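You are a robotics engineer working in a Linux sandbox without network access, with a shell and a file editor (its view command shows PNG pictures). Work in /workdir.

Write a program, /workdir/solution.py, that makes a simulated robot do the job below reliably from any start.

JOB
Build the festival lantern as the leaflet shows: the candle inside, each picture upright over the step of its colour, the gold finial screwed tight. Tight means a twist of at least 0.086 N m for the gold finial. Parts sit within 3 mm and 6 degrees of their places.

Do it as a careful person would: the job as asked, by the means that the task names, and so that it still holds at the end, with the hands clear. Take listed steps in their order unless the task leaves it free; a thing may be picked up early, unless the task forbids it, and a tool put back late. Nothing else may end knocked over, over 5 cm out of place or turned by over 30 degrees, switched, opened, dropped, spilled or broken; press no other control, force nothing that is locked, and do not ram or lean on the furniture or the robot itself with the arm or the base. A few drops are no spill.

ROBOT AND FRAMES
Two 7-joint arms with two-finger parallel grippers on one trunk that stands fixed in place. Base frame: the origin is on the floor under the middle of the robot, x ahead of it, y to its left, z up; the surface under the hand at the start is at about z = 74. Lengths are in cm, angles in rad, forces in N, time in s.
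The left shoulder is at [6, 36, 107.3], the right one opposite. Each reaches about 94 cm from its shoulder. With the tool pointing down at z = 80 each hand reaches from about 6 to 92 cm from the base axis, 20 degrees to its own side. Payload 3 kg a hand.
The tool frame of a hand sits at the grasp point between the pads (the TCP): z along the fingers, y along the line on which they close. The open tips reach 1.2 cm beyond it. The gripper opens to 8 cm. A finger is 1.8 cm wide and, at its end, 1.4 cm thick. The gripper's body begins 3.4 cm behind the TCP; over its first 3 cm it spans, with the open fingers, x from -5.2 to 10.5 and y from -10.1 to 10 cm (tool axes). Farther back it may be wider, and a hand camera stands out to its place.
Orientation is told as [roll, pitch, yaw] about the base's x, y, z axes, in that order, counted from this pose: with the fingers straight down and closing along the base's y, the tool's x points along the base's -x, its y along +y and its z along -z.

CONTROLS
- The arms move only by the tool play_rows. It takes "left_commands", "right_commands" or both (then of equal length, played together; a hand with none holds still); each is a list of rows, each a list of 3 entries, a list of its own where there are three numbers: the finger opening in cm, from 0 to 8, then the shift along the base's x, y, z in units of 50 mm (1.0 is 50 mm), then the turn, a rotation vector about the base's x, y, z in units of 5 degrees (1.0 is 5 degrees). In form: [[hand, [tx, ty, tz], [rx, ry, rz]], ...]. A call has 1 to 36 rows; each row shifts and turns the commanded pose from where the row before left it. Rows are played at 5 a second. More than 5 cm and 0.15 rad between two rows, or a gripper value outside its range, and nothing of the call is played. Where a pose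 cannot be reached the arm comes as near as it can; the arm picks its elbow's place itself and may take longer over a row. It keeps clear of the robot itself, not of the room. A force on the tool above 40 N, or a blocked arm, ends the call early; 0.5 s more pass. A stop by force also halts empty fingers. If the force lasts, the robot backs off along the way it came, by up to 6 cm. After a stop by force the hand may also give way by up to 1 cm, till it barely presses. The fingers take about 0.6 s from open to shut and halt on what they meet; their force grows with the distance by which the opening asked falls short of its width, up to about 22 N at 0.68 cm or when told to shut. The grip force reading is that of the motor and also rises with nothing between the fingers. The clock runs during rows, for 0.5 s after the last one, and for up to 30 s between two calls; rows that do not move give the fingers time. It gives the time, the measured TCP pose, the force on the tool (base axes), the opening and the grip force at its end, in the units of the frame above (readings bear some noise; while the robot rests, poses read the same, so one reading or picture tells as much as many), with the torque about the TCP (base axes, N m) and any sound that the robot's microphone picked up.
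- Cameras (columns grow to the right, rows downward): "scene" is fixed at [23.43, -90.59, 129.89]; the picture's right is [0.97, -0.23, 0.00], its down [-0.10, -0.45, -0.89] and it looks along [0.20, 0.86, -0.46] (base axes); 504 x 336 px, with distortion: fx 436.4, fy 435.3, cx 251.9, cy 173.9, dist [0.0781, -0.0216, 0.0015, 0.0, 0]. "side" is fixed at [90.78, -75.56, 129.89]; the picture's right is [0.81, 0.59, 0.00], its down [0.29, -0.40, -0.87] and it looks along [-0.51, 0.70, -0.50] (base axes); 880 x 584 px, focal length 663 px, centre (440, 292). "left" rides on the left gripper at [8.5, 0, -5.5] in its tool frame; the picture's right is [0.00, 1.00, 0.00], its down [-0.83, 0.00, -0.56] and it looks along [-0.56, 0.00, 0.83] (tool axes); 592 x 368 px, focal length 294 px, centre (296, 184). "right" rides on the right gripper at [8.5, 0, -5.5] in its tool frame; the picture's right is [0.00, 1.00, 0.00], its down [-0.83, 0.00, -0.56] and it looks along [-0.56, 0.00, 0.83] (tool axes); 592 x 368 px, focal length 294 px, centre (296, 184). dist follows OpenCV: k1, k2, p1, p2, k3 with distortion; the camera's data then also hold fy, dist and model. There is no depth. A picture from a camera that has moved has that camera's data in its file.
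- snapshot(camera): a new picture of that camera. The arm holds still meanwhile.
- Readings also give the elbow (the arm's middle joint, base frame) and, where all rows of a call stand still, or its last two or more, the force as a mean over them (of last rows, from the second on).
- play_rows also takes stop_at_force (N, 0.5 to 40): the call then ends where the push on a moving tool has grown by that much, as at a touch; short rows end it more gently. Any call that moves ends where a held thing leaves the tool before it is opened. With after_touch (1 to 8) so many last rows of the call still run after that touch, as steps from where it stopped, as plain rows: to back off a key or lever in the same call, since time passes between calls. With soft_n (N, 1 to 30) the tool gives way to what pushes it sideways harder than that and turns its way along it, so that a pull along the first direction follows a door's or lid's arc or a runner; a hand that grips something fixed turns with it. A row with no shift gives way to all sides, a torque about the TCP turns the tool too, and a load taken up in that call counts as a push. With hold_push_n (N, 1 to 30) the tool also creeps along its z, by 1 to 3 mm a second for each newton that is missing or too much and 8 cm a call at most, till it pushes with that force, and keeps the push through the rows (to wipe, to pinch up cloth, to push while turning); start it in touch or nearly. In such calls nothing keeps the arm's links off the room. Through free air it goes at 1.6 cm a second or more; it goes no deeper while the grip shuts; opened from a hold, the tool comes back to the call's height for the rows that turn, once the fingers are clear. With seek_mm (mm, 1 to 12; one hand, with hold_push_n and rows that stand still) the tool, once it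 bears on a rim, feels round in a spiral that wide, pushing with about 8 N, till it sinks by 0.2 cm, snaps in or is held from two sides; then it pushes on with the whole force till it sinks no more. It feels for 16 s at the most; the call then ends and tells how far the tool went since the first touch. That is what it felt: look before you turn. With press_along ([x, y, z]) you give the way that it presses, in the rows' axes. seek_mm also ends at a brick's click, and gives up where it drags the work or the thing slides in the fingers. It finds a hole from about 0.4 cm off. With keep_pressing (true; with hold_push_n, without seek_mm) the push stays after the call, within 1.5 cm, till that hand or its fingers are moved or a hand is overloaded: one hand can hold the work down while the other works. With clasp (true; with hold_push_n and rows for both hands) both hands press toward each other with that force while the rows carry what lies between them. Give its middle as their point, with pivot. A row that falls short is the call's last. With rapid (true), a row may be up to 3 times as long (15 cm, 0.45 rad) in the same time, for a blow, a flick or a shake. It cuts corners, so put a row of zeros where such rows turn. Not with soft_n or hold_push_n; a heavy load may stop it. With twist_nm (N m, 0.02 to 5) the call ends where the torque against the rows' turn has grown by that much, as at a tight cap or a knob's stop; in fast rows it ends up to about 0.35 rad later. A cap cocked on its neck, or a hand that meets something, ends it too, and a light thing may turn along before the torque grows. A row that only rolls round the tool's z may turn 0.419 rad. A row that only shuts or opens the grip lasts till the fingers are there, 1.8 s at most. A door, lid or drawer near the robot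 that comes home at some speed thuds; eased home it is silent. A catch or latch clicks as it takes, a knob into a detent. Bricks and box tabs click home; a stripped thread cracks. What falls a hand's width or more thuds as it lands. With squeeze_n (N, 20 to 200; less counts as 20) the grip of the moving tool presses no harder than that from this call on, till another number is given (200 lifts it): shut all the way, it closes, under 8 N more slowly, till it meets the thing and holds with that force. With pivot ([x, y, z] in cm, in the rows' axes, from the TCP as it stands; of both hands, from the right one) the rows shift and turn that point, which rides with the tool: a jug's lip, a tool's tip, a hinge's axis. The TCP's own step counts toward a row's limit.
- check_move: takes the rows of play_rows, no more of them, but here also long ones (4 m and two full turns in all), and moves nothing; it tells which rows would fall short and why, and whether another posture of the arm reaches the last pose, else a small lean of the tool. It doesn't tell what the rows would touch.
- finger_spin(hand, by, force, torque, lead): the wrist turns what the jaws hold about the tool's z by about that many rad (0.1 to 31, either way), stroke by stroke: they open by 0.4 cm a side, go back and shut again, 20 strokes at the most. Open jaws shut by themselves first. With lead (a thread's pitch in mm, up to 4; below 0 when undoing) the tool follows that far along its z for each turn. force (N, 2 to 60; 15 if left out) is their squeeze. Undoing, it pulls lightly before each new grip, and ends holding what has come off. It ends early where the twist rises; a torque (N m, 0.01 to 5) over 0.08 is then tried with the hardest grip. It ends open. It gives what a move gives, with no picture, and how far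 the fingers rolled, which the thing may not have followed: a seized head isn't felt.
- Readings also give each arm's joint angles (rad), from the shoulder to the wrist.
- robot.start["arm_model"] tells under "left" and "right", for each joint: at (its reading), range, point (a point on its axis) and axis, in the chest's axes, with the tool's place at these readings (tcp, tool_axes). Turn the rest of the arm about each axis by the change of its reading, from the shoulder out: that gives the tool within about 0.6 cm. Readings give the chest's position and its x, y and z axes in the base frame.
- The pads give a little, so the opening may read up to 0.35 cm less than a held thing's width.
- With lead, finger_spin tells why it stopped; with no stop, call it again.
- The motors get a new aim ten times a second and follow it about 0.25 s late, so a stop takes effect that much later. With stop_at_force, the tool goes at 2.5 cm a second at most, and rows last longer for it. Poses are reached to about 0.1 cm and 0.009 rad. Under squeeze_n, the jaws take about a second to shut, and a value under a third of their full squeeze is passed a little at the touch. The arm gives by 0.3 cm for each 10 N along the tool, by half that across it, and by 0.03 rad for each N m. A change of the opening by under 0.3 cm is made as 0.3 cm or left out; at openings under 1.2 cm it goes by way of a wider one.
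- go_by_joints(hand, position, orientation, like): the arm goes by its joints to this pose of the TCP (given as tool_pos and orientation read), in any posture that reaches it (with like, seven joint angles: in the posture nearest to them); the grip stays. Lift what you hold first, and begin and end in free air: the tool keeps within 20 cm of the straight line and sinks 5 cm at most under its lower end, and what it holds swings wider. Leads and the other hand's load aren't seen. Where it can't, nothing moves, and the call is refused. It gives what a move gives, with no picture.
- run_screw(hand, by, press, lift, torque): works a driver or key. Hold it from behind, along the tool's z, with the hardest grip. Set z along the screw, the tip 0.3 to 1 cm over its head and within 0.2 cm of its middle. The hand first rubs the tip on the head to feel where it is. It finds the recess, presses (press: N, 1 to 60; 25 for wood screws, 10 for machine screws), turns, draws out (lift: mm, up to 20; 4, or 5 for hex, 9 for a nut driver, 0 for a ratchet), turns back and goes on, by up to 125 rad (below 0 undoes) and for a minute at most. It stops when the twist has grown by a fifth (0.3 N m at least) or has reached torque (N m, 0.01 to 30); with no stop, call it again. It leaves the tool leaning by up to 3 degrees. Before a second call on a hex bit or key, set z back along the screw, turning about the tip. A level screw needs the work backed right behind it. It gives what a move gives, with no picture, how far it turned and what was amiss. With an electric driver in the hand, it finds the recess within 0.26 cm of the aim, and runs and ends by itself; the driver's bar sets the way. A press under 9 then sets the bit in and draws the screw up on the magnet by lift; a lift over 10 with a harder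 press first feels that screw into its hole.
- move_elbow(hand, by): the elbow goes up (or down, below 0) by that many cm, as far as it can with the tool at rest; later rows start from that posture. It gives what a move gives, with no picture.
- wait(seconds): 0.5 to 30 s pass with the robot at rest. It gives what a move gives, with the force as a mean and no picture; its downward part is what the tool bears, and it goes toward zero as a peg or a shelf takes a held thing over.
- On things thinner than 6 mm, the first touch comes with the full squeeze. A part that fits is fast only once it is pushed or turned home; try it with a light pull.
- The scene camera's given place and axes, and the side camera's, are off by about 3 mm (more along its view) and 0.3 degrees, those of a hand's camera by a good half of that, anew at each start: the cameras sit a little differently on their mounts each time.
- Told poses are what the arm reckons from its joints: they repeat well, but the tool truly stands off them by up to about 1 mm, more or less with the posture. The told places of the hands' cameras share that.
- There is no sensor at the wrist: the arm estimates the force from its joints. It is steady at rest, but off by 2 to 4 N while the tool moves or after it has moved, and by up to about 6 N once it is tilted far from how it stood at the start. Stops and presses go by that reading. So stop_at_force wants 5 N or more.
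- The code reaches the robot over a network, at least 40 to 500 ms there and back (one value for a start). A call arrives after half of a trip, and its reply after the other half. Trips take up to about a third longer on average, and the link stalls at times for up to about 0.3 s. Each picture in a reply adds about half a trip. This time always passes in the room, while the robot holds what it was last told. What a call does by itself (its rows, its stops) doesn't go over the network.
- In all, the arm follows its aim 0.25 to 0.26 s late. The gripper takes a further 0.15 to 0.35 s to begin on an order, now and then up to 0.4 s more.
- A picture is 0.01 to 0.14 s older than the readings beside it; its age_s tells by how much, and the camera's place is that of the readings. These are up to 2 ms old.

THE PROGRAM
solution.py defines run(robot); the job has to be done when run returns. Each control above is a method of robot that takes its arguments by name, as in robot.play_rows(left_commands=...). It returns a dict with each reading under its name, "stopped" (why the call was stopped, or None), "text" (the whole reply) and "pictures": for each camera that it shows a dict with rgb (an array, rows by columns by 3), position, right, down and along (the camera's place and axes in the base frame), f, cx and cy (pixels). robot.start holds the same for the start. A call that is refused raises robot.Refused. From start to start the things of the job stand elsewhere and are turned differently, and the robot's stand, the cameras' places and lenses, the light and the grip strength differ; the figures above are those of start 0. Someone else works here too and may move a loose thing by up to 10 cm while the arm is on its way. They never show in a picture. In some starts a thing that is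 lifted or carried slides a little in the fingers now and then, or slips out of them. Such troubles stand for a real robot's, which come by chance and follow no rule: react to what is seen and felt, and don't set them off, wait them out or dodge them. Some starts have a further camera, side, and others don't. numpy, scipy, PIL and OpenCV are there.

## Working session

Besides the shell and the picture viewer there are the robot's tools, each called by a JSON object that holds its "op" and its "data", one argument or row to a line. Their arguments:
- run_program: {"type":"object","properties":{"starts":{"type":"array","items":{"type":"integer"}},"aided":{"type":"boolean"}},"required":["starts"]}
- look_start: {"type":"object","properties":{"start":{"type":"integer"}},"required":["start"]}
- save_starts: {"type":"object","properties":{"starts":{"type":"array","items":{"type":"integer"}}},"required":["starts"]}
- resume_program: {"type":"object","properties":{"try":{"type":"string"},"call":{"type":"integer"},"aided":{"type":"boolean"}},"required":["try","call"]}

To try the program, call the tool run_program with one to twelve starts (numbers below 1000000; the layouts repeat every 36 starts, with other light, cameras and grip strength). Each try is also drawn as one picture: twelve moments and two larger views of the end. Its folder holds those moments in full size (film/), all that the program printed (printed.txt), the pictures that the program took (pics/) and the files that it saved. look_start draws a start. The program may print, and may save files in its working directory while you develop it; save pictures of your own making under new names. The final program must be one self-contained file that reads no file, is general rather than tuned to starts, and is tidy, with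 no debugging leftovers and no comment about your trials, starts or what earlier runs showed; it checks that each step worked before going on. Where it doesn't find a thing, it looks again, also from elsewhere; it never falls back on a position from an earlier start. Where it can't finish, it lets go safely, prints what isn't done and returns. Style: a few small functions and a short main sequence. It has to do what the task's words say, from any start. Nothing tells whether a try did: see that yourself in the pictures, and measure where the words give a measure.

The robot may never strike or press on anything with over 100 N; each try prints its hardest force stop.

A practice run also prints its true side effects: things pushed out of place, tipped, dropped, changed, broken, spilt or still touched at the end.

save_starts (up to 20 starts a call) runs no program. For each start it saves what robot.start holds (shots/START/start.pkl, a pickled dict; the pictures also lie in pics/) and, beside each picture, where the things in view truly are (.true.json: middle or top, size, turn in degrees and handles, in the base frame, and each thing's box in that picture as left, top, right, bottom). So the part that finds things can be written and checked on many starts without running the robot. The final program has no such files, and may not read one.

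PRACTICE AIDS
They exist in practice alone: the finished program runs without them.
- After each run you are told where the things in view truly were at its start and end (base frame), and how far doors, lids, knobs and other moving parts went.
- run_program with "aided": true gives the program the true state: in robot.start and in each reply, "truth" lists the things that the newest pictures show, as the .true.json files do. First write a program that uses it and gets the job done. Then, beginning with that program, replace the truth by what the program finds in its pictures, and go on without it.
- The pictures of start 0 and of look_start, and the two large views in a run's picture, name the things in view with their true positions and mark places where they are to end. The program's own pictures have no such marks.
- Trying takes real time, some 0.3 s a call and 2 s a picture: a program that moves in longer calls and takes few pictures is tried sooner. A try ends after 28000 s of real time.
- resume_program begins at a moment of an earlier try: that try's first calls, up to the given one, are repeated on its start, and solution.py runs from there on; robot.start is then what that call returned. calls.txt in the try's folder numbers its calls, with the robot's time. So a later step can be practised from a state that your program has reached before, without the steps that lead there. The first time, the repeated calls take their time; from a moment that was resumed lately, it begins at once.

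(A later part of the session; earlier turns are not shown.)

View /workdir/runs/074_start90/film.png

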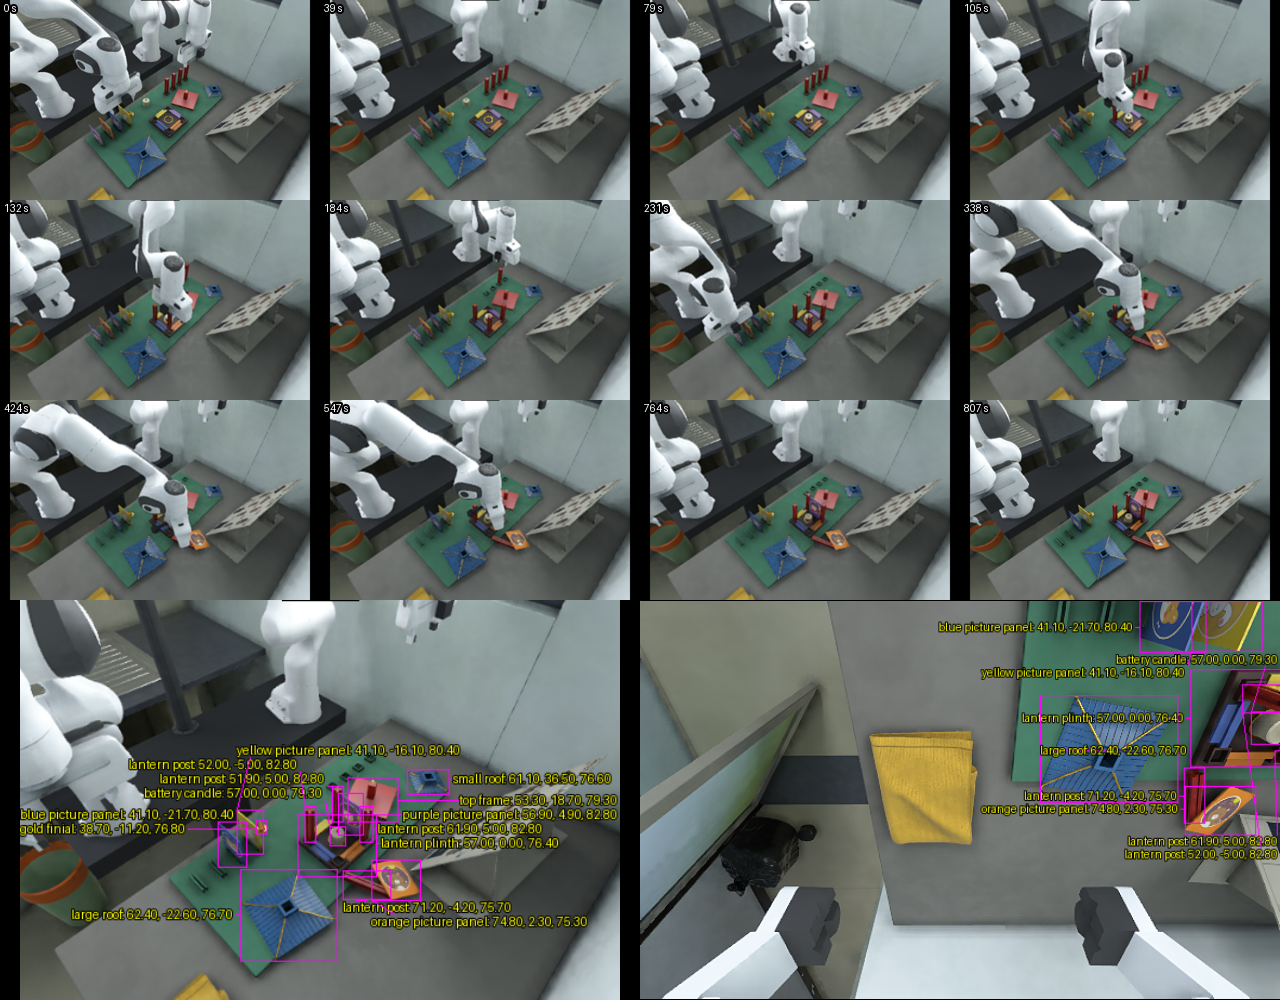

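```bash
cd /workdir; cp solution.py sol_074.py; ls runs/074_start90 runs/074_start90/film; ls runs/074_start90/pics | wc -l; cat runs/074_start90/calls.txt | cut -c1-170 | sed -n 1,220p
```

```text
runs/074_start90:
calls.txt
film
film.png
pics
printed.txt
solution.py

runs/074_start90/film:
00_0s.png
01_39s.png
02_79s.png
03_105s.png
04_132s.png
05_184s.png
06_231s.png
07_338s.png
08_424s.png
09_547s.png
10_764s.png
11_807s.png
268
1 0.5 s snapshot
2 2.2 s play_rows
3 2.4 s snapshot
4 4.0 s play_rows
5 7.1 s play_rows
6 9.0 s play_rows
7 9.2 s snapshot
8 11.2 s play_rows
9 11.4 s snapshot
10 13.7 s play_rows
11 17.0 s play_rows
12 17.2 s snapshot
13 19.2 s play_rows
14 19.4 s snapshot
15 38.5 s play_rows
16 38.8 s check_move
17 43.1 s play_rows
18 43.4 s snapshot
19 45.2 s play_rows
20 45.5 s snapshot
21 48.1 s play_rows
22 49.6 s play_rows
23 53.6 s play_rows
24 53.8 s snapshot
25 54.9 s play_rows
26 55.1 s snapshot
27 57.4 s play_rows
28 58.7 s play_rows
29 58.9 s snapshot
30 62.3 s play_rows
31 63.4 s play_rows
32 63.6 s snapshot
33 65.9 s play_rows
34 66.1 s snapshot
35 68.9 s play_rows
36 71.2 s play_rows
37 73.1 s play_rows
38 74.9 s play_rows
39 75.1 s snapshot
40 75.6 s check_move
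41 78.7 s play_rows
42 78.9 s snapshot
43 80.8 s play_rows
44 81.0 s snapshot
45 83.9 s play_rows
46 85.4 s play_rows
47 89.4 s play_rows
48 89.6 s snapshot
49 90.7 s play_rows
50 90.9 s snapshot
51 92.7 s play_rows
52 94.0 s play_rows
53 94.2 s snapshot
54 97.7 s play_rows
55 98.8 s play_rows
56 99.1 s snapshot
57 101.3 s play_rows
58 101.5 s snapshot
59 104.9 s play_rows
60 106.5 s play_rows
61 108.0 s play_rows
62 108.2 s snapshot
63 108.7 s check_move
64 111.6 s play_rows
65 111.8 s snapshot
66 113.7 s play_rows
67 113.9 s snapshot
68 116.6 s play_rows
69 117.8 s play_rows
70 121.5 s play_rows
71 121.7 s snapshot
72 122.8 s play_rows
73 123.0 s snapshot
74 124.8 s play_rows
75 126.1 s play_rows
76 126.3 s snapshot
77 130.7 s play_rows
78 132.0 s play_rows
79 132.2 s snapshot
80 134.5 s play_rows
81 134.8 s snapshot
82 138.2 s play_rows
83 139.7 s play_rows
84 141.4 s play_rows
85 141.6 s snapshot
86 142.2 s check_move
87 145.5 s play_rows
88 145.7 s snapshot
89 147.6 s play_rows
90 147.8 s snapshot
91 150.5 s play_rows
92 151.6 s play_rows
93 155.6 s play_rows
94 155.8 s snapshot
95 157.5 s play_rows
96 158.8 s play_rows
97 159.1 s snapshot
98 164.0 s play_rows
99 166.3 s play_rows
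100 166.5 s snapshot
101 168.9 s play_rows
102 169.1 s snapshot
103 172.6 s play_rows
104 174.1 s play_rows
105 175.6 s play_rows
106 175.9 s snapshot
107 176.4 s check_move
108 179.2 s play_rows
109 179.4 s snapshot
110 181.4 s play_rows
111 181.7 s snapshot
112 184.3 s play_rows
113 185.4 s play_rows
114 189.3 s play_rows
115 189.6 s snapshot
116 191.3 s play_rows
117 192.6 s play_rows
118 192.8 s snapshot
119 196.3 s play_rows
120 197.3 s play_rows
121 197.5 s snapshot
122 199.9 s play_rows
123 200.1 s snapshot
124 201.4 s play_rows
125 201.6 s snapshot
126 205.1 s play_rows
127 206.6 s play_rows
128 208.1 s play_rows
129 208.3 s snapshot
130 213.9 s play_rows
131 214.1 s check_move
132 216.9 s play_rows
133 217.1 s snapshot
134 219.1 s play_rows
135 219.3 s snapshot
136 222.3 s play_rows
137 224.2 s play_rows
138 228.1 s play_rows
139 228.4 s snapshot
140 230.1 s play_rows
141 231.4 s play_rows
142 231.6 s snapshot
143 237.5 s play_rows
144 238.4 s play_rows
145 238.6 s snapshot
146 242.1 s play_rows
147 242.3 s snapshot
148 245.7 s play_rows
149 250.2 s play_rows
150 250.5 s snapshot
151 256.4 s play_rows
152 256.6 s snapshot
153 260.3 s play_rows
154 262.2 s play_rows
155 263.9 s play_rows
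156 264.2 s snapshot
157 264.8 s check_move
158 268.3 s play_rows
159 268.6 s snapshot
160 271.2 s play_rows
161 271.4 s snapshot
162 275.2 s play_rows
163 276.3 s play_rows
164 280.2 s play_rows
165 280.4 s snapshot
166 282.1 s play_rows
167 283.5 s play_rows
168 283.7 s snapshot
169 288.1 s play_rows
170 292.0 s play_rows
171 296.9 s play_rows
172 297.2 s snapshot
173 300.0 s play_rows
174 300.2 s snapshot
175 304.9 s play_rows
176 309.9 s play_rows
177 310.1 s snapshot
178 312.9 s play_rows
179 313.1 s snapshot
180 337.7 s play_rows
181 337.9 s snapshot
182 339.9 s play_rows
183 340.2 s snapshot
184 348.2 s play_rows
185 351.1 s play_rows
186 351.4 s snapshot
187 355.4 s play_rows
188 355.7 s snapshot
189 360.0 s play_rows
190 363.2 s play_rows
191 363.5 s snapshot
192 367.6 s play_rows
193 367.8 s snapshot
194 380.4 s play_rows
195 380.6 s snapshot
196 382.7 s play_rows
197 382.9 s snapshot
198 390.9 s play_rows
199 393.5 s play_rows
200 393.7 s snapshot
201 396.0 s play_rows
202 396.2 s snapshot
203 399.1 s play_rows
204 402.2 s play_rows
205 402.4 s snapshot
206 404.7 s play_rows
207 404.9 s snapshot
208 421.7 s play_rows
209 421.9 s snapshot
210 424.0 s play_rows
211 424.2 s snapshot
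212 432.3 s play_rows
213 436.6 s play_rows
214 436.9 s snapshot
215 439.7 s play_rows
216 439.9 s snapshot
217 444.6 s play_rows
218 448.9 s play_rows
219 449.2 s snapshot
220 451.9 s play_rows
```

```bash
cd /workdir; cat src/4_job.py | sed -n 1,480p
```

```text
# ---------------------------------------------------------------- the job

TRIES = 12
TWIST = 0.15  # N m, safely over the 0.086 that count as tight
HOVER = 0.6  # how far above its first contact a part is lined up
FIRM = np.array([0.2, 0.2, 0.08, 0.003, 0.003, 0.03])  # spread of a part that stands in the lantern
LEANING = np.array([0.08, 0.08, 0.03, 0.01, 0.01, 0.04])  # spread of a post about its foot
GRIPPED = np.array([0.15, 0.08, 0.3, 0.008, 0.012, 0.008])  # spread of a part in the fingers
PITCHES = (0, -0.13, 0.13, -0.26, 0.26, -0.42, 0.42)  # of the hand against the part's axis
SCOOP = 0.66  # lean of the hand when its lower finger gets under the rim of a lying panel
SKIM = 0.12  # how far that finger stays over the floor, on which it would stick
BITE = 3.0  # how far the fingertips reach past the rim in the end
ASTRIDE = 1.5  # opening of the fingers when they run along a panel
LOOKOUTS = (((-17, 19, 0, 0.1), (-9, 19, 0, 0.5)),  # x and y from the plinth, yaw and slant of the left camera
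            ((-10, 32, -QUARTER, 0.45), (10, 20, -QUARTER, 0.45)),
            ((-16, 12, 0, 0.4), (3, 30, -1.2, 0.35)))


def backed(tool, distance):
    return tool @ up(-distance)


def apart(a, b):
    """Gives the distance and the angle between two poses."""
    return norm((a - b)[:3, 3]), norm(turn_of(inv(a) @ b))


def line(*corners):
    """Gives points along straight legs, about a finger's width apart."""
    legs = [np.linspace(a, b, 2 + int(norm(np.subtract(b, a)) / 1.5))[1:] for a, b in pairwise(corners)]
    return np.vstack([corners[0], *legs])


def variants(part):
    return [spin(2 * np.pi * k / part.turns) for k in range(part.turns)]


def clear_of_palm(part, grasp):
    return backed(grasp, max(-2.8 - put(inv(grasp), part.shape.corners)[:, 2].min(), 0))


def grasp_of(part, angle, aside=0):
    """Gives the tool's pose in the part's frame, pitched by angle."""
    height = part.grip + (2.7 if part.thin else 0.7) * abs(np.sin(angle))
    return clear_of_palm(part, pose((aside, 0, height)) @ pitch(angle) @ DOWN)


def ways_to(part, places):
    """Gives the grasps that bring a standing part to one of the places, each with its goals and a cost."""
    goals = [place @ turn for place in places for turn in variants(part)]
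    return [(grasp_of(part, angle, aside), goals, 15 * abs(angle) + 3 * abs(aside))
            for aside in ((0, -2.3, 2.3) if part.thin else (0,)) for angle in PITCHES]


def rackings(panel):
    """Gives the stances in which a panel may be let go in a slot, each with a cost for how it ends.

    Next best to upright is with its top away from the robot, since a hand can stand it up from there.
    """
    ends = [turn @ pitch(k * QUARTER) for turn, k in product(variants(panel), range(4))]
    return [(panel.resting(end @ pitch(skew), 0.5), 60 * tilt_of(end) - 25 * end[0, 2] + 15 * abs(skew))
            for end, skew in product(ends, (0, -0.42, 0.42))]


def ways_to_rack(panel, slots):
    """Gives grasps all round a panel's rim, with the goals at which it stands in a slot, at best upright."""
    ways, half = [], panel.shape.high - panel.shape.middle
    others = [slot for slot in slots if norm(slot[:2, 3] - panel.middle()[:2]) > 2]
    stances = [(stance, slots if stance[:3, 2] @ panel.pose[:3, 2] < 0.85 else others, cost)
               for stance, cost in rackings(panel)]
    for x, z, angle, inset in product(*[(-1, -0.5, 0, 0.5, 1)] * 2, np.arange(16) * np.pi / 8, (1.8, 0.9)):
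        grasp = clear_of_palm(panel, pose(panel.shape.middle + (half - inset) * (x, 0, z)) @ pitch(angle) @ DOWN)
        depth = (half - abs(grasp[:3, 3] - panel.shape.middle))[::2].min()
        if max(abs(x), abs(z)) == 1 and 0.8 < depth < 1.9:
            ways += [(grasp, [slot @ stance for slot in places], cost + 12 * (1.8 - depth))
                     for stance, places, cost in stances if tilt_of(stance @ grasp @ DOWN) < 0.9]
    return ways


def least_height(lean):
    """Gives how high over the floor the TCP of a leaning hand has to be."""
    return 1.2 * np.cos(lean) + abs(np.sin(lean)) + 0.45


def ways_upright(part, spots):
    """Gives the grasps for a lying part, each with the goals at which it stands or falls upright and a cost."""
    ways, floor = [], part.corners()[:, 2].min()
    for end, waist, lean, side in product(part.ends, part.waists, (0.8, 0.6, 0.4, 0.2, 0), (0, np.pi)):
        angle = tilt_of(part.pose @ end) - lean
        rise = max(floor + least_height(lean) - put(part.pose @ end, (0, 0, waist))[2], 0)
        grasp = pose((-rise, 0, waist)) @ pitch(-angle) @ spin(side) @ DOWN
        tilt = 0 if part.name == 'post' else max(angle - (0.8 if side else 0.43), 0)
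        stance = part.resting(pitch(tilt), 0)
        stance = up(max(least_height(angle - tilt) - (stance @ grasp)[2, 3], 0)) @ stance @ inv(end)
        goals = [spot @ spin(k * np.pi / 6) @ stance for spot in spots for k in range(12)]
        if tilt < 0.75:
            ways.append((end @ grasp, goals, 25 * tilt + 3 * tilt_of(end)))
    return ways


def ways_aside(part, spots):
    """Gives grasps from above, turned any way, that carry a lying part as it lies to one of the spots."""
    ways, floor = [], part.corners()[:, 2].min()
    heading = np.arctan2(part.pose[1, 2], part.pose[0, 2])
    stance = part.resting(pose(turn=turn_of(part.pose)), 0)
    goals = [spot @ spin(k * np.pi / 3) @ stance for spot in spots for k in range(6)]
    heights = (1.3, 3.7, 6.2, 8.7, 11.1) if part.name == 'post' else (0.4 * part.shape.high[2],)
    for height, yaw, angle in product(heights, np.arange(16) * np.pi / 8, (0, 0.35, -0.35, 0.7, -0.7)):
        point = at_height(pose(put(part.pose, (0, 0, height))), floor + least_height(angle))
        grasp = inv(part.pose) @ point @ spin(heading + yaw) @ pitch(angle) @ DOWN
        if part.span(grasp) < 6:
            ways.append((grasp, goals, 35 + 3 * part.span(grasp)))
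    return ways


def face_of(panel):
    """Gives the frame in the middle of a lying panel with z up and y toward its top."""
    return spin(np.pi * (panel.pose[2, 1] > 0)) @ pose(panel.shape.middle) @ roll(QUARTER)


def hinge_of(panel, rim):
    """Gives the frame under a lying panel's rim (0 is its foot) with y across the panel, and how far it is across."""
    length = (panel.shape.high - panel.shape.low)[0 if rim % 2 else 2]
    return face_of(panel) @ spin(rim * QUARTER) @ pose((0, -length / 2, -THICKNESS / 2)), length


def scooping(hinge, length, side, room, count):
    """Gives the openings and tool poses that take up a lying panel, count of them for each stage, if any.

    The lower finger gets under the rim across from the hinge and raises it, always pushing a little,
    till the panel, with its hinge on the floor, is as steep as the fingers. These then slide on over it and close in.
    """
    (x, y, z), rim = hinge[:3, 1], put(hinge, (0, length, 0))
    slope = np.arcsin(min((rim[2] - room.floor(hinge[:3, 3])) / length, 1))
    level = pose(rim) @ spin(np.arctan2(-x, y)) @ roll(slope) @ pose((0, -length, 0)) @ roll(-slope)
    bite = min((rim[2] - room.floor(rim) - 1.4 * np.sin(SCOOP) - SKIM) / np.cos(SCOOP), 0.8)
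    if bite < 0.05 or abs(hinge[2, 0]) > 0.3 or slope > 0.9:
        return []
    steep = max(QUARTER - SCOOP + 0.1, slope + 0.3)
    stages = [(-1, slope, bite, 8), (0.4, slope, bite, 8), (1.5, slope + 0.3, bite, 8),
              (2.2, steep, bite, 8), (2.2, steep, BITE, 8), (2.2, steep, BITE, 1.3)]
    steps, path = [np.linspace(a, b, count + 1)[1:] for a, b in pairwise(stages)], []
    for push, rise, reach, gap in np.vstack([stages[0], *steps]):
        rim = level @ pose((0, -push, 0)) @ roll(rise) @ pose((0, length, 0)) @ roll(-rise)
        path.append((gap, rim @ roll(-SCOOP) @ pose((0, -gap / 2, 1.2 - reach)) @ spin(side) @ DOWN))
    return path


def scooped(panel, rim, side):
    """Gives the grasp that scooping about a rim ends in."""
    hinge, length = hinge_of(panel, rim)
    return hinge @ pose((0, length + 1.2 - BITE, THICKNESS / 2)) @ roll(-QUARTER) @ spin(side) @ DOWN


def ploughing(straight, leaning, heading):
    """Gives the ends of a stroke astride of a straight panel that slides a leaning one along it, if they touch."""
    x, y, z = straight.pose[:3, 1] * np.sign(straight.pose[:3, 1] @ (leaning.middle() - straight.middle()))
    plane = pose(straight.middle()) @ spin(np.arctan2(-x, y))
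    way = np.sign(plane[:3, 0] @ heading)
    own, other = (put(inv(plane) @ part.pose, part.shape.wire) * (way, 1, 1) for part in (straight, leaning))
    height = max(own[:, 2].max(), other[:, 2].max()) - 2.6
    face = own[own[:, 2] > height - 1.2, 1].max(initial=-1)
    near = other[(other[:, 1] < face + 1.4) & (other[:, 2] > height - 0.8) & (abs(other[:, 0]) < 6), 0]
    if abs(z) > 0.17 or not len(near):
        return []
    ends = min(own[:, 0].min(), other[:, 0].min()) - 2, max(near.min() + 0.6, own[:, 0].min() + 2.8)
    return [plane @ pose((way * x, face + 0.15 - ASTRIDE / 2, height)) for x in ends]


def brinks(board, panel, flat):
    """Gives the shifts that make a panel that lies flat jut over the board's edge, and the way in which it juts."""
    half = board.shape.high
    edges = [((side * half[0], y, 0), (side, 0, 0)) for side, y in product((-1, 1), range(-30, 31, 2))]
    edges += [((x, -half[1], 0), (0, -1, 0)) for x in range(-12, 3, 2)]
    for (point, outward), rim in product(edges, range(4)):
        hinge, length = hinge_of(panel, rim)
        across = (flat @ hinge)[:3, 1]
        if across @ board.pose[:3, :3] @ outward > 0.68:
            yield put(board.pose, point) - put(flat @ hinge, (0, 0.71 * length, 0)), rim, across


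def tidy_pose(part):
    """Stands a part that is nearly upright straight, and turns a leaning round one so that a grasp is level."""
    lean, yaw = lean_and_yaw(part.pose)
    if norm(lean) < (0.08 if part.turns == ROUND else 0.025):
        lean = np.zeros(3)
    if part.turns == ROUND and lean.any():
        yaw += wrap(np.arctan2(-lean[0], lean[1]) - yaw, 2 * np.pi / part.turns)
    part.pose = pose(part.middle(), lean) @ spin(yaw) @ pose(-part.shape.middle)


class Job:
    def __init__(self, robot):
        self.robot = robot
        self.arms = [Arm(robot, 'left'), Arm(robot, 'right')]
        self.board, self.plinth, self.parts = make_kit()
        self.leaflet, self.wall = Part('leaflet', leaflet_shape()), None
        self.lookouts = cycle(LOOKOUTS)
        self.tried = Counter()  # how often each part was gone for by each arm in each way
        self.tight = False

    def scene(self):
        return [part for part in (self.plinth, *self.parts) if part.pose is not None]

    def built(self):
        """Gives the parts that make up the lantern so far, but for one that may stand high on its thread."""
        return [self.plinth, *(part for part in self.parts if part.seated and not part.thread)]

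    def due(self):
        """Gives the parts that the leaflet's next step still needs; those that have failed again and again go last."""
        loose = [part for part in self.parts if not part.seated]
        return sorted((part for part in loose if part.step == loose[0].step), key=lambda part: self.tried[part] // 2)

    def lantern(self):
        return Part('lantern', joined(*self.built()), pose=self.plinth.pose)

    # ------------------------------------------------------------ getting about

    def room(self, *skip):
        things = [self.leaflet, *(part for part in self.scene() if part not in skip)]
        return Room(self.board, things, self.arms, self.wall)

    def park(self, but=None):
        """Takes the arms out of the way."""
        for arm in self.arms:
            arm.unwind()
            spot = pose((48, 42 * arm.sign - 4, 117)) @ DOWN
            if arm is not but and apart(arm.tool(), spot)[0] > 2:
                self.cross(arm, spot)

    def travel(self, arm, goal):
        self.park(but=arm)
        self.cross(arm, goal)

    def reach(self, arm, goal):
        self.travel(arm, goal)
        if apart(arm.tool(), goal)[0] > 1:
            raise Setback(f'the {arm.side} arm falls short of its aim')

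    def route(self, arm, goal):
        """Gives the corners of the lowest safe way across to above the goal; the hand turns away from the wall."""
        start, boxes = arm.tool(), hand_boxes(8)
        if self.board.pose is None:
            return start, goal
        if arm.load:
            held = put(arm.hold, arm.load.shape.corners)
            boxes = np.vstack([boxes, [[held.min(0), held.max(0) + (0, 0, 0.7)]]])
        room = self.room(arm.load)
        for height in [*np.arange(goal[2, 3], 116, 1.5), 116]:
            ends = at_height(start, height), at_height(goal, height)
            leg = ends[0], *(pose((0, min(self.wall - 13 - end[1, 3], 0), 0)) @ end for end in ends), ends[1]
            tools = arm.waypoints(leg, 2, 0.2)
            if all(room.headroom(arm, tool, boxes) > 1.8 and not arm.may_flip(tool) for tool in tools):
                break
        return leg

    def cross(self, arm, goal):
        """Goes up, across, and gently down to the goal."""
        arrived = arm.move(*self.route(arm, goal), step=3 if arm.load else 4)
        arm.straighten()
        if not arrived or (apart(arm.tool(), goal)[0] > 0.4 and not arm.move(goal, step=1.5)):
            raise Setback(f'the {arm.side} arm was stopped on its way')

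    # ------------------------------------------------------------ finding things

    def survey(self):
        """Looks over the table, each time from other spots, and finds the lantern and the loose parts."""
        views = []
        centre = (55, 0) if self.plinth.pose is None else self.plinth.pose[:2, 3]
        for arm, (x, y, yaw, slant) in product(self.arms, next(self.lookouts)):
            spot = np.clip(centre[0] + x, 34, 72), np.clip(centre[1] + y * arm.sign, -44, 36), 118
            arm.opening = 8
            self.travel(arm, camera_at(spot, yaw * arm.sign, slant))
            views.append(arm.look())
        if self.board.pose is None:
            self.find_surroundings(views)
        self.find_lantern(views)
        for view in views:
            view.blank(view.clear, [self.leaflet.corners()])  # its drawings look like the parts
        self.find_loose([part for part in self.parts if not part.seated], views)
        fitted = [part for part in self.parts if part.seated]
        for part in fitted:
            share, length = outline_match(part, views, self.scene(), (True, 0.4, 4))
            part.seated = share > 0.3 or length < 30
        self.find_loose([part for part in fitted if not part.seated], views)
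        self.pair_posts()

    def find_surroundings(self, views):
        if find_board(self.board, views) < 0.3:
            self.board.pose = None
            raise Setback('the board is not to be seen')
        self.leaflet.pose, self.wall = find_leaflet(self.board, views), find_wall(self.board, views)

    def find_lantern(self, views):
        lantern, before = self.lantern(), self.plinth.pose
        score = search(lantern, views, [])
        unmoved = before is not None and max(apart(before, lantern.pose)) < 1
        if score < (0.4 if unmoved else 0.7):
            raise Setback('the lantern is not to be seen')
        self.move_lantern(lantern.pose)

    def move_lantern(self, place):
        for part in self.parts:
            if part.seated:
                part.pose = place @ inv(self.plinth.pose) @ part.pose
        self.plinth.pose = place

    def find_loose(self, parts, views):
        for part in sorted(parts, key=lambda part: -part.shape.high[:2].min()):
            before = part.pose
            if search(part, views, self.scene(), hints=self.free_slots(part) if part.thin else ()) < 0.9:
                part.pose = before

    def pair_posts(self):
        """Gives each free corner the standing post that is as far to the left among the others."""
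        posts = [part for part in self.scene() if part.name == 'post' and part.home is None]
        places = sorted((post.pose for post in posts), key=lambda place: place[1, 3])
        for post, place in zip(sorted(posts, key=lambda post: self.seat_of(post)[1, 3]), places):
            post.pose = place

    def free_spots(self, part, keep_free):
        """Gives a few bare spots on the board, well away from tall things and not far from the part."""
        grid = np.mgrid[-14:15:2, -34:35:2, :1].reshape(3, -1).T
        spots, points = put(self.board.pose, grid), self.room(part).points
        points = np.vstack([points[points[:, 2] > BOARD + 0.05], *keep_free])
        gaps = abs(spots[:, None, :2] - points[:, :2]).max(2) - part.shape.high[0]
        room = (gaps - 0.7 * (points[:, 2] - BOARD)).min(1).clip(None, 6)
        costs = 0.08 * norm(spots - part.middle(), axis=1) + (abs(grid) - (10, 30, 0)).clip(0).sum(1) - room
        chosen = []
        for k in np.argsort(costs):
            if len(chosen) < 4 and gaps[k].min() > 0.5 and all(norm(spots[k] - other) > 7 for other in chosen):
                chosen.append(spots[k])
        return [pose(spot) for spot in chosen]

    def free_slots(self, panel):
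        points = np.vstack([put(part.pose, part.shape.wire) for part in self.scene() if part is not panel])
        slots = [self.board.pose @ slot for slot in SLOTS]
        return [slot for slot in slots if not (abs(put(inv(slot), points)[:, :2]) < (4.6, 1)).all(1).any()]

    def look_from_two_sides(self, arm, hover):
        room, views = self.room(), []
        asides = {y: up(2) @ hover @ pose((0, y * arm.sign, 0)) for y in (-7, 7, -4, 4)}
        best = min(asides, key=lambda y: room.effort(arm, [asides[y]], 8) - abs(y))
        for tool in (asides[best], hover):
            self.travel(arm, tool)
            views.append(arm.look())
        return views

    def look_for(self, arm, part, hover):
        """Measures a loose part from beside and from where the hand hovers, and gives the views."""
        before, views = part.pose, self.look_from_two_sides(arm, hover)
        if search(part, views, self.scene(), part.middle()) < 0.9:
            part.pose = before
            fit(part, views, self.scene(), (0.3, 0.3, 0.35, 0.05, 0.05, 0.1), CREASES + DETAIL)
            if edge_match(part, views, self.scene()) < 0.65:
                part.pose, part.seated = None, False
                raise Setback(f'the {part.name} is not where it was')
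        tidy_pose(part)
        part.pose = min((part.pose @ turn for turn in variants(part)), key=lambda frame: apart(frame, before)[1])
        return views

    def locate(self, arm, part, hover):
        """Measures a loose part and tells whether it is as was thought."""
        before = part.pose
        self.look_for(arm, part, hover)
        distance, angle = apart(part.pose, before)
        return distance < 0.8 and angle < (0.1 if part.lies() else 0.3)

    def viewpoint(self, part, place):
        """Gives an arm and its pose for a close look at a part at this place."""
        room, options = self.room(), []
        middle, face = put(place, part.shape.middle), place[:3, 1] * part.thin
        for arm, yaw, slant, distance in product(self.arms, np.arange(12) * np.pi / 6, (0.1, 0.4, 0.7), (21, 27)):
            along = (camera_at(np.zeros(3), yaw, slant) @ MOUNT)[:3, 2]
            tool = camera_at(middle - distance * along, yaw, slant)
            options.append((room.effort(arm, [tool], 8) + distance / 3 - 15 * abs(along @ face), arm, tool))
        return min(options, key=lambda option: option[0])[1:]

    def inspect(self, part):
        """Looks closely at a part that has been astray, to learn how it lies and which end of a panel is its top."""
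        arm, tool = self.viewpoint(part, part.pose)
        arm.opening = 8
        views = self.look_for(arm, part, tool)
        if part.thin:
            fit(self.board, views, self.scene(), (0.3, 0.3, 0.02, 0.001, 0.001, 0.004), OUTLINE[-1:] + DETAIL)
            self.board.pose = levelled(self.board.pose, BOARD)
            find_top(part, views, self.scene())

    def measure_lantern(self, views, part):
        """Makes sure that the lantern is still there, and updates its pose and that of what the part rests on."""
        lantern, built = self.lantern(), self.built()
        rest = [other for other in self.scene() if other not in built]
        fit(lantern, views, rest, FIRM)
        share, length = outline_match(lantern, views, rest)
        if share < 0.4 and length > 60:
            raise Setback('the lantern is not where it was')
        if part.covers and any(arm.load for arm in self.arms):
            return
        self.move_lantern(lantern.pose)
        for other in part.rests_on:
            spread = LEANING if other.name == 'post' else FIRM
            if outline_match(other, views, self.scene())[1] > 15:
                fit(other, views, self.scene(), spread, OUTLINE[-2:] + DETAIL, lantern.pose @ other.seat, np.eye(4))
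                if not shows(other, views, self.scene()):
                    raise Setback(f'a {other.name} is out of its place')

    def seat_of(self, part):
        """Gives where the part belongs, going by the tops of what it rests on."""
        seat = self.plinth.pose @ part.seat
        if not part.rests_on:
            return seat
        tops = [pyramid('', (1, other.shape.high[2]))[0][1] for other in part.rests_on]
        meant = np.vstack([put(self.plinth.pose @ other.seat, top) for other, top in zip(part.rests_on, tops)])
        found = np.vstack([put(other.pose, top) for other, top in zip(part.rests_on, tops)])
        a, b = meant - meant.mean(0), found - found.mean(0)
        angle = np.arctan2(np.cross(a, b)[:, 2].sum(), (a * b)[:, :2].sum())
        return pose(found.mean(0)) @ spin(angle) @ pose(-meant.mean(0)) @ seat

    def sits(self, part, views):
        """Tells whether the views show the part in its seat, or somewhere on its thread, and if so updates its pose."""
        before, play = part.pose, 0.7 * part.thread
        part.pose = seat = up(play) @ self.seat_of(part)
        fit(part, views, self.scene(), (0.15, 0.15, 0.15 + play, 0.02, 0.02, 0.05))
        x, y, z = part.middle() - put(seat, part.shape.middle)
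        share, length = outline_match(part, views, self.scene())
        there = (share > 0.4 or length < 20) and edge_match(part, views, self.scene()) > 0.45
        if there and norm((x, y, max(abs(z) - play, 0))) < 0.45 and apart(seat, part.pose)[1] < 0.09:
            return True
        part.pose = before
        return False

    def confirm(self, arm, part, hover):
        """Makes sure from two sides that the part is in its seat."""
        views = self.look_from_two_sides(arm, hover)
        self.measure_lantern(views, part)
        part.seated = self.sits(part, views)
        if not part.seated:
            raise Setback(f'the {part.name} does not sit in its place')

    def fell_home(self, part):
        """Tells whether a part that got lost, or that was last seen over its seat, is in it."""
        seat = self.seat_of(part)
        if part.home is not None and (part.pose is None or norm((part.pose - seat)[:2, 3]) < 3):
            arm, tool = self.viewpoint(part, seat)
            with suppress(Setback):
                self.confirm(arm, part, tool)
        return part.seated

    # ------------------------------------------------------------ taking things

    def plan(self, part, ways):
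        """Chooses an arm, a grasp and one of its goals, if any will do, and turns the part's frame to suit."""
        room, options = self.room(part), []

        def effort(arm, place, grasp, rise):
            tool = place @ grasp
            tools = tool, backed(tool, 4), backed(tool, 8), up(5) @ tool, up(rise) @ tool
            return room.effort(arm, tools, part.span(grasp) + 2)

        for k, (grasp, goals, cost) in sorted(enumerate(ways), key=lambda entry: entry[1][2]):
            if sum(option[0] < cost + 5 for option in options) > 20:
                break
            for arm in self.arms:
                takes = [(effort(arm, part.pose @ turn, grasp, 12), turn) for turn in variants(part)]
                takes = [(take, turn) for take, turn in takes if take < np.inf]
                gives = [(effort(arm, goal, grasp, part.depth + 3), goal) for goal in goals if takes]
                options += [(take + give + cost + 2 * self.tried[part, arm, k], arm, k, turn, goal)
                            for (take, turn), (give, goal) in product(takes, gives) if give < np.inf]
        for _, arm, k, turn, goal in sorted(options, key=lambda option: option[0])[:20]:
            grasp = ways[k][0]
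            take, give = part.pose @ turn @ grasp, goal @ grasp
            self.park(but=arm)
            if arm.can_follow(*self.route(arm, backed(take, 7)), take, up(12) @ take, up(part.depth + 3) @ give, give):
                self.tried[part, arm, k] += 1
                part.pose = part.pose @ turn
                return arm, grasp, goal
        return None
```

```bash
cd /workdir; cat src/4_job.py | sed -n 480,925p
```

```text
    def enclose(self, arm, part, grasp):
        """Goes down round the part, makes sure that it is still there and centres the fingers on it."""
        self.reach(arm, backed(part.pose @ grasp, 6))
        arm.grip(part.span(grasp) + 2)
        tool = arm.tool()
        for attempt in range(4):
            arm.move(part.pose @ grasp, start=tool, step=0.4, stop_at_force=10)
            view = arm.look()
            tool = view.tool
            fit(part, [view], self.scene(), FIRM)
            if not shows(part, [view], self.scene()):
                break
            tidy_pose(part)
            if (abs((inv(tool) @ part.pose @ grasp)[:3, 3]) < (0.2, 0.06 + 0.04 * attempt, 0.2)).all():
                return
        self.let_go(arm, part, grasp)
        raise Setback(f'the fingers do not get round the {part.name}')

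    def pick(self, arm, part, grasp):
        """Takes a part, and takes it anew if it slides down in the fingers as they rise."""
        for last in (False, False, True):
            self.enclose(arm, part, grasp)
            self.lift(arm, part, grasp)
            if last or (arm.tool() - part.pose @ grasp)[2, 3] < 0.6:
                break
            self.lower(arm, arm.tool(), arm.source @ inv(arm.hold))
            part.pose = arm.source
            self.let_go(arm, part, grasp)

    def lift(self, arm, part, grasp):
        """Shuts the fingers, makes sure that they have the part and nothing else, and raises it a little."""
        arm.grip(0)
        arm.pinch, span = arm.read('finger_gap'), part.span(grasp)
        if not max((0.3 if part.lies() else 0.6) * span - 0.1, 0.1) < arm.pinch < 1.1 * span + 0.2:
            self.let_go(arm, part, grasp)
            raise Setback(f'the fingers missed the {part.name}')
        arm.load, arm.source, arm.grasp, arm.hold = part, part.pose, grasp, inv(grasp)
        part.seated, part.home = False, part.pose if part.home is None else part.home
        arm.move(up(2) @ arm.tool(), step=0.7)
        self.measure_hold(arm)

    def let_go(self, arm, part, grasp):
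        arm.load = None
        arm.grip(part.span(grasp) + 2)
        arm.move(backed(arm.tool(), 6), step=1.5)

    def measure_hold(self, arm):
        """Takes a picture and finds in it how the part sits in the fingers, in which it may have slid down."""
        view, part, scene, results = arm.look(), arm.load, self.scene(), []
        for sag in np.arange(0, 2.5, 0.6):
            part.pose = up(-sag) @ view.tool @ inv(arm.grasp)
            stretch = fit(part, [view], scene, GRIPPED, OUTLINE + CREASES + DETAIL, pivot=arm.grasp)
            match = outline_match(part, [view], scene, (True, 0, 2))[0] + edge_match(part, [view], scene)
            results.append((match - 0.02 * (stretch ** 2 + sag), part.pose))
        part.pose = max(results, key=lambda result: result[0])[1]
        arm.hold = inv(view.tool) @ part.pose
        return view

    # ------------------------------------------------------------ putting things

    def line_up(self, arm, turn):
        """Brings the held part over its seat, turned so; gives the tool's pose as it is and as it should be."""
        part = arm.load
        rise = up(part.depth + HOVER)
        aside = pose((0, -4 * part.thin, 1.8))  # clear of the step of its colour, and of the seat if it has slid
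        self.reach(arm, rise @ self.seat_of(part) @ aside @ turn @ inv(arm.hold))
        view = self.measure_hold(arm)
        for attempt in range(8):
            part.pose = view.tool @ arm.hold
            if attempt < 3:
                self.measure_lantern([view], part)
            goal = rise @ self.seat_of(part) @ turn
            if part.turns == ROUND:
                goal = goal @ spin(lean_and_yaw(inv(goal) @ part.pose)[1])
            shift, angle = (goal - part.pose)[:3, 3], apart(goal, part.pose)[1]
            if abs(shift[:2]).max() < 0.045 + 0.01 * attempt and angle < 0.012 and abs(shift[2]) < 0.2:
                return view.tool, pose(shift) @ view.tool
            arm.move((goal @ inv(part.pose) if angle > 0.007 else pose(shift)) @ view.tool, start=view.tool, step=0.5)
            view = arm.look()
        raise Setback(f'the {part.name} cannot be lined up')

    def find_grooves(self, arm, start, above):
        """Starts a panel between its posts and sways it, so that a post that rides on its edge drops on."""
        entered = up(-HOVER - 2) @ above
        if arm.move(entered, start=start, step=0.25, stop_at_force=8):
            arm.move(*(entered @ pose((0, y, 0)) for y in (0.3, -0.3, 0)), start=entered, step=0.07, stop_at_force=8)
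        return arm.look().tool

    def lower(self, arm, start, end):
        """Goes down to the end pose or till something bears, and gives how much of the way is left."""
        if start[2, 3] - end[2, 3] > 4:
            if not arm.move(up(2) @ end, start=start, step=0.3, stop_at_force=8):
                return arm.tool()[2, 3] - end[2, 3]
            start = arm.look().tool
        arm.move(up(-0.1) @ end, start=start, step=0.15, stop_at_force=8)
        return arm.tool()[2, 3] - end[2, 3]

    def on_thread(self, arm):
        """Tells by a light pull whether the held part has caught its thread: the blue roofs then come along."""
        low = high = arm.look()
        for _ in range(4):
            if (high.tool - low.tool)[2, 3] < 0.3:
                arm.move(up(0.3) @ arm.tool(), step=0.15)
                high = arm.look()
        if caught := drift(low, high, 'blue') < 2:
            self.lower(arm, high.tool, low.tool)
        return caught

    def insert(self, arm, turn):
        part = arm.load
        for ahead in (0, 0, 0.15, -0.15, 0):  # along the camera's view, where it judges least well
            start, above = self.line_up(arm, turn @ pose((ahead, 0, 0)))
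            if part.thin:
                start = self.find_grooves(arm, start, above)
            end = up(part.slide + part.thread - HOVER - part.depth) @ above
            if self.lower(arm, start, end) < 0.45 and part.snug:
                arm.press()
            short = arm.tool()[2, 3] - end[2, 3]
            if short < 0.2 or (self.on_thread(arm) if part.thread else short < 0.3):
                return
            arm.move(above, step=0.5)
        raise Setback(f'the {part.name} does not go in')

    def check_seated(self, arm, part):
        part.pose = self.seat_of(part)
        part.seated = self.sits(part, [arm.look()])
        if not part.seated:
            self.confirm(arm, part, arm.tool())

    def set_down(self, arm, place):
        """Stands the held part at a place, feeling for the slot if that is in a rack, and lets go."""
        part = arm.load
        self.reach(arm, up(2.5) @ place @ inv(arm.hold))
        self.measure_hold(arm)
        for aside in (0, 0.12, -0.12, 0.24, -0.24, 0):
            end = place @ inv(arm.hold) @ pose((0, aside, 0))
            arm.move(up(1.8) @ end, step=0.5)
            if self.lower(arm, arm.look().tool, end) < 0.5 or not part.racked:
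                break
        part.pose = arm.tool() @ arm.hold
        self.let_go(arm, part, arm.grasp)

    # ------------------------------------------------------------ parts that have gone astray

    def shift(self, part, keep_free=()):
        """Brings a part to where it stands upright, or at least free; tells whether a hand can do that."""
        if part.thin:
            ways = ways_to_rack(part, self.free_slots(part))
        else:
            spots = self.free_spots(part, keep_free)
            ways = (ways_upright if part.lies() else ways_to)(part, spots)
            ways += ways_aside(part, spots) if part.lies() or part.turns == ROUND else []
        if not (plan := self.plan(part, ways)):
            return False
        arm, grasp, goal = plan
        if self.locate(arm, part, backed(part.pose @ grasp, 7)):
            self.pick(arm, part, grasp)
            self.set_down(arm, goal)
            if part.name == 'post' and part.pose[2, 2] < -0.5:
                part.pose = part.pose @ part.ends[1]
        return True

    def movable(self, part):
        return [other for other in self.scene()[1:] if other is not part and not other.seated and not other.thin]

    def make_room(self, part):
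        """Takes the loose thing away that crowds a part most; tells whether there is one that can be taken."""
        def crowding(other):
            corners = other.corners()
            return (0.7 * (corners[:, 2] - BOARD) - norm(corners[:, :2] - part.middle()[:2], axis=1)).max()

        crowd = sorted(self.movable(part), key=crowding, reverse=True)
        return any(self.shift(other, [part.middle() + (0, 0, 10)]) for other in crowd if crowding(other) > -6)

    def separate(self, panel):
        """Slides one of two panels that lean together along the other, so that it juts; tells whether it could."""
        def off_slot(part):
            slots = put(inv(part.pose) @ self.board.pose, [put(slot, (0, 0, 1)) for slot in SLOTS])
            return abs(slots[:, 1]).min() + 5 * abs(part.pose[2, 1])

        for other in [other for other in self.scene() if other.thin and not other.seated and other is not panel]:
            pair = sorted((panel, other), key=off_slot)
            room, stroke = self.room(*pair), ploughing(*pair, self.board.pose[:3, 0])
            options = [(room.effort(arm, [end @ spin(side) @ DOWN for end in stroke], ASTRIDE), arm, side)
                       for arm, side in product(self.arms, (0, np.pi)) if stroke]
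            if options and np.isfinite((best := min(options, key=lambda option: option[0]))[0]):
                self.plough(*best[1:], *pair)
                return True
        return False

    def plough(self, arm, side, straight, leaning):
        arm.opening = ASTRIDE
        self.reach(arm, up(5) @ ploughing(straight, leaning, self.board.pose[:3, 0])[0] @ spin(side) @ DOWN)
        view = arm.look()
        fit(straight, [view], self.scene(), (0.1, 0.2, 0.1, 0.03, 0.003, 0.01))
        if stroke := [end @ spin(side) @ DOWN for end in ploughing(straight, leaning, self.board.pose[:3, 0])]:
            arm.move(*stroke, start=view.tool, step=0.3, stop_at_force=12)
            arm.move(backed(arm.tool(), 6), step=1)
        self.inspect(straight)
        self.inspect(leaning)

    def ways_into_rack(self, arm, panel, grasp):
        """Gives the goals at which an arm with this grasp can stand a panel in a slot, with their costs, best first."""
        room, options = self.room(panel), []
        for slot, (stance, cost) in product(self.free_slots(panel), rackings(panel)):
            tool = slot @ stance @ grasp
            options.append((cost + room.effort(arm, [tool, backed(tool, 6), up(5) @ tool], 2.3), slot @ stance))
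        return sorted((option for option in options if np.isfinite(option[0])), key=lambda option: option[0])

    def scoops(self, panel):
        """Gives the arms, hinge rims and sides with which a panel, once scooped up, can be racked, and their costs."""
        return [(cost / 12 + 3 * self.tried[panel, arm, rim, side], arm, rim, side)
                for arm, rim, side in product(self.arms, range(4), (0, np.pi))
                for cost, _ in self.ways_into_rack(arm, panel, scooped(panel, rim, side))[:1]]

    @staticmethod
    def scoops_at(panel, place, room, scoops):
        """Gives those of the scoops that will do for a panel that lies at this place, the easiest first."""
        options = []
        for cost, arm, rim, side in scoops:
            hinge, length = hinge_of(panel, rim)
            path = scooping(place @ hinge, length, side, room, 1)
            efforts = list(takewhile(np.isfinite, (room.effort(arm, [up(0.2) @ tool], gap) for gap, tool in path)))
            if path and len(efforts) == len(path):
                options.append((cost + max(efforts), arm, rim, side))
        return sorted(options, key=lambda option: option[0])

    def scoop(self, panel):
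        """Takes up a lying panel by a rim that has room under it, and racks it; tells whether there is such a rim."""
        room = self.room(panel)
        for _, arm, rim, side in self.scoops_at(panel, panel.pose, room, self.scoops(panel)):
            self.tried[panel, arm, rim, side] += 1
            hinge, length = hinge_of(panel, rim)
            path = scooping(panel.pose @ hinge, length, side, room, 8)
            self.park(but=arm)
            if arm.can_follow(*self.route(arm, up(2.5) @ path[0][1]), *(tool for _, tool in path[::8])):
                self.get_under(arm, panel, path)
                self.lift(arm, panel, scooped(panel, rim, side))
                self.rack(arm)
                return True
        return False

    def get_under(self, arm, panel, path):
        """Feels for the floor with the lower finger, and follows the path just over it."""
        arm.opening, start = path[0]
        self.reach(arm, up(2.5) @ start)
        touched = not arm.move(up(-0.8) @ start, start=arm.look().tool, step=0.2, stop_at_force=6)
        tool = arm.look().tool
        rise = up(max((tool - start)[2, 3] + SKIM, -0.2) if touched else 0)
        if rise[2, 3] > 0.6 or not arm.trace(tool, [(gap, rise @ goal) for gap, goal in path]):
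            arm.move(backed(arm.tool(), 3), step=0.5)
            raise Setback(f'the fingers do not get under the {panel.name}')

    def rack(self, arm):
        """Stands the held panel in a slot, as near to upright as the hand can."""
        arm.source = None
        for _, goal in self.ways_into_rack(arm, arm.load, arm.grasp):
            if arm.can_follow(*self.route(arm, up(2.5) @ goal @ arm.grasp), goal @ arm.grasp):
                return self.set_down(arm, goal)
        raise Setback(f'no slot can take the {arm.load.name}')

    def in_track(self, panel, flat, track):
        """Gives for each thing how deep a flat panel runs into it on a track of shifts."""
        face, half, depths = flat @ face_of(panel), (panel.shape.high - panel.shape.middle)[::2], {}
        for thing in {self.board, *self.scene()} - {panel}:
            points = put(inv(face) @ thing.pose, thing.shape.wire)
            points = points[abs(points[:, 2] - 0.8) < 0.85, :2]
            depth = (half - abs(points - (track @ face[:3, :2])[:, None])).min(2)
            depths[thing] = depth[:, depth[0] < 0].max(initial=0)
        return depths

    def tracks_to_brink(self, panel, flat):
        """Gives the best tracks to where a flat panel can be scooped, each with its cost and what has to stay free."""
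        movable, scoops, tracks = self.movable(panel), self.scoops(panel), []
        room = self.room(panel, *movable)
        for shift, rim, across in brinks(self.board, panel, flat):
            by_rim = [way for way in scoops if way[2] == rim and 0.7 < norm(shift) < 32]
            for cost, *_ in self.scoops_at(panel, pose(shift) @ flat, room, by_rim)[:1]:
                for bend in shift * ((0.5, 0.5, 0), (0.1, 0.9, 0), (0.9, 0.1, 0)):
                    track, lane = line((0, 0, 0), bend, shift), line((0, 0, 0), bend, shift, shift + 10 * across)
                    jam = sum(min(3 * depth, 10) if thing in movable else 40 * depth
                              for thing, depth in self.in_track(panel, flat, lane).items())
                    tracks.append((cost + len(track) / 2 + jam, track, lane))
        return sorted(tracks, key=lambda entry: entry[0])[:12]

    def clear_lane(self, panel, flat, lane):
        """Takes a loose thing out of the lane that a panel has to slide along; tells whether it did."""
        depths, outline = self.in_track(panel, flat, lane), put(flat, panel.shape.wire)[::3]
        return any(self.shift(other, [outline + shift for shift in lane[::2]])
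                   for other in self.movable(panel) if depths[other] > 0.5)

    def strokes(self, panel, face, tracks, leans):
        """Gives the ways to slide a panel along the tracks, as far as the hand has room, each with its cost."""
        room, spots = self.room(panel), product((-2.8, 0, 2.8), (-3.6, 0, 3.6))
        for (cost, track, _), arm, spot, k, lean in product(tracks, self.arms, spots, range(12), leans):
            hold = face @ pose((*spot, 1.6)) @ spin(k * np.pi / 6) @ pitch(lean) @ DOWN
            tools = takewhile(room.on_board, (pose(shift) @ hold for shift in track))
            efforts = list(takewhile(lambda effort: effort < 18, (room.effort(arm, [tool], 0) for tool in tools)))
            if len(efforts) >= min(4, len(track)):
                cost += max(efforts) + norm(spot) / 2 + 8 * np.sqrt(len(track) - len(efforts))
                yield cost + 5 * self.tried[panel, spot], arm, spot, hold, track[:len(efforts)]

    def drag(self, panel):
        """Slides a lying panel toward the board's edge; tells whether there is a way."""
        face = levelled(panel.pose @ face_of(panel), BOARD + THICKNESS / 2)
        flat = face @ inv(face_of(panel))
        tracks = self.tracks_to_brink(panel, flat) if abs(panel.pose[2, 1]) > 0.8 else []
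        if tracks and self.clear_lane(panel, flat, tracks[0][2]):
            return True
        options = [*self.strokes(panel, face, tracks, [0])] or [*self.strokes(panel, face, tracks, [0.25, -0.25])]
        if not options:
            return False
        _, arm, spot, hold, track = min(options, key=lambda option: option[0])
        self.tried[panel, spot] += 1
        arm.opening = 0
        self.reach(arm, at_height(up(2) @ hold, panel.corners()[:, 2].max() + 2))
        arm.drag(*(pose(shift) @ hold for shift in track))
        panel.pose = pose((*(arm.tool() - hold)[:2, 3], 0)) @ flat
        return True

    def retrieve(self, part):
        """Does one thing that helps with a part that no hand can take straight to its seat."""
        remedies = [self.shift, *(self.separate, self.scoop, self.drag) * part.thin, self.make_room]
        if not any(remedy(part) for remedy in remedies):
            raise Setback(f'no hand can take the {part.name}')

    # ------------------------------------------------------------ the steps

    def take_back(self, part):
        """Returns a part to where it came from, as what it rests on has to be fitted anew."""
        plan = self.plan(part, ways_to(part, [part.home]))
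        if not plan:
            raise Setback(f'no hand can take the {part.name} out again')
        arm, grasp, goal = plan
        self.locate(arm, part, backed(part.pose @ grasp, 7))
        self.pick(arm, part, grasp)
        arm.move(up(part.depth) @ arm.tool(), step=0.7)
        self.set_down(arm, goal)

    def approach(self, part):
        """Plans how to fit a part and brings the hand over it; gives the arm, the grasp and the turn in the seat."""
        for _ in range(8):
            if part.home is not None or tilt_of(part.pose) > 0.15:
                self.inspect(part)
            seat = up(part.slide + 0.5) @ self.seat_of(part)
            plan = not part.lies() and self.plan(part, ways_to(part, [seat]))
            if not plan:
                self.retrieve(part)
                continue
            arm, grasp, goal = plan
            if part.covers:
                self.travel(arm, up(part.depth + HOVER) @ goal @ grasp)
                self.measure_lantern([arm.look()], part)
            if self.locate(arm, part, backed(part.pose @ grasp, 7)):
                return arm, grasp, inv(seat) @ goal
        raise Setback(f'the {part.name} cannot be brought to stand free')

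    def install(self, part):
        self.tried[part] += 1
        if self.fell_home(part):
            return
        if part.pose is None:
            raise Setback(f'the {part.name} is not to be seen')
        arm, grasp, turn = self.approach(part)
        self.pick(arm, part, grasp)
        self.insert(arm, turn)
        self.let_go(arm, part, grasp)
        self.check_seated(arm, part)

    def tighten(self, finial):
        """Screws the finial down till the twist rises, and makes sure that it has come home."""
        arm, grasp = min(product(self.arms, (turn @ grasp_of(finial, 0) for turn in variants(finial))),
                         key=lambda option: option[0].strain(finial.pose @ option[1]))
        self.confirm(arm, finial, backed(finial.pose @ grasp, 5))
        tidy_pose(finial)
        self.enclose(arm, finial, up(-0.1) @ grasp)
        stopped = None
        for _ in range(5):
            stopped = stopped or arm.screw(TWIST)
        self.let_go(arm, finial, grasp)
        if 'twist' not in (stopped or ''):
            raise Setback('the finial does not get tight')
        self.confirm(arm, finial, arm.tool())
        if (finial.pose - self.seat_of(finial))[2, 3] > 0.35:
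            raise Setback('the finial has not come home')
        self.tight = True

    def free_hands(self):
        """Puts what is held back, or failing that, lowers it till it bears and lets go."""
        for arm in self.arms:
            if arm.load and arm.source is not None:
                with suppress(Setback):
                    self.set_down(arm, arm.source)
            if part := arm.load:
                self.lower(arm, arm.tool(), up(TABLE - arm.tool()[2, 3]) @ arm.tool())
                part.pose = arm.tool() @ arm.hold
                self.let_go(arm, part, arm.grasp)

    def carry_on(self):
        """Takes stock, and does in the leaflet's order what is still to do."""
        self.free_hands()
        for _ in LOOKOUTS:
            self.survey()
            if all(part.pose is not None for part in self.parts):
                break
        for part in reversed(self.parts):
            if part.seated and not all(other.seated for other in part.rests_on):
                self.take_back(part)
        while due := self.due():
            self.install(due[0])
        self.tighten(self.parts[-1])

    def attempt(self, step):
        """Runs a step and tells whether it went through."""
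        try:
            step()
        except (Setback, ValueError, self.robot.Refused) as setback:
            print(f'Setback: {setback}.')
            return False
        return True

    def get_ready(self):
        for arm in self.arms:
            arm.calibrate()
            arm.move(at_height(arm.tool(), 110))

    def report(self):
        missing = ', '.join(part.name for part in self.parts if not part.seated)
        if missing:
            print(f'Not done: these parts are not in their places: {missing}.')
        print('The lantern is built and the finial is tight.' if self.tight else 'Not done: the finial is not tight.')


def run(robot):
    job = Job(robot)
    job.attempt(job.get_ready)
    for _ in range(TRIES):
        if job.attempt(job.carry_on):
            break
    job.attempt(job.free_hands)
    job.attempt(job.park)
    job.report()
```

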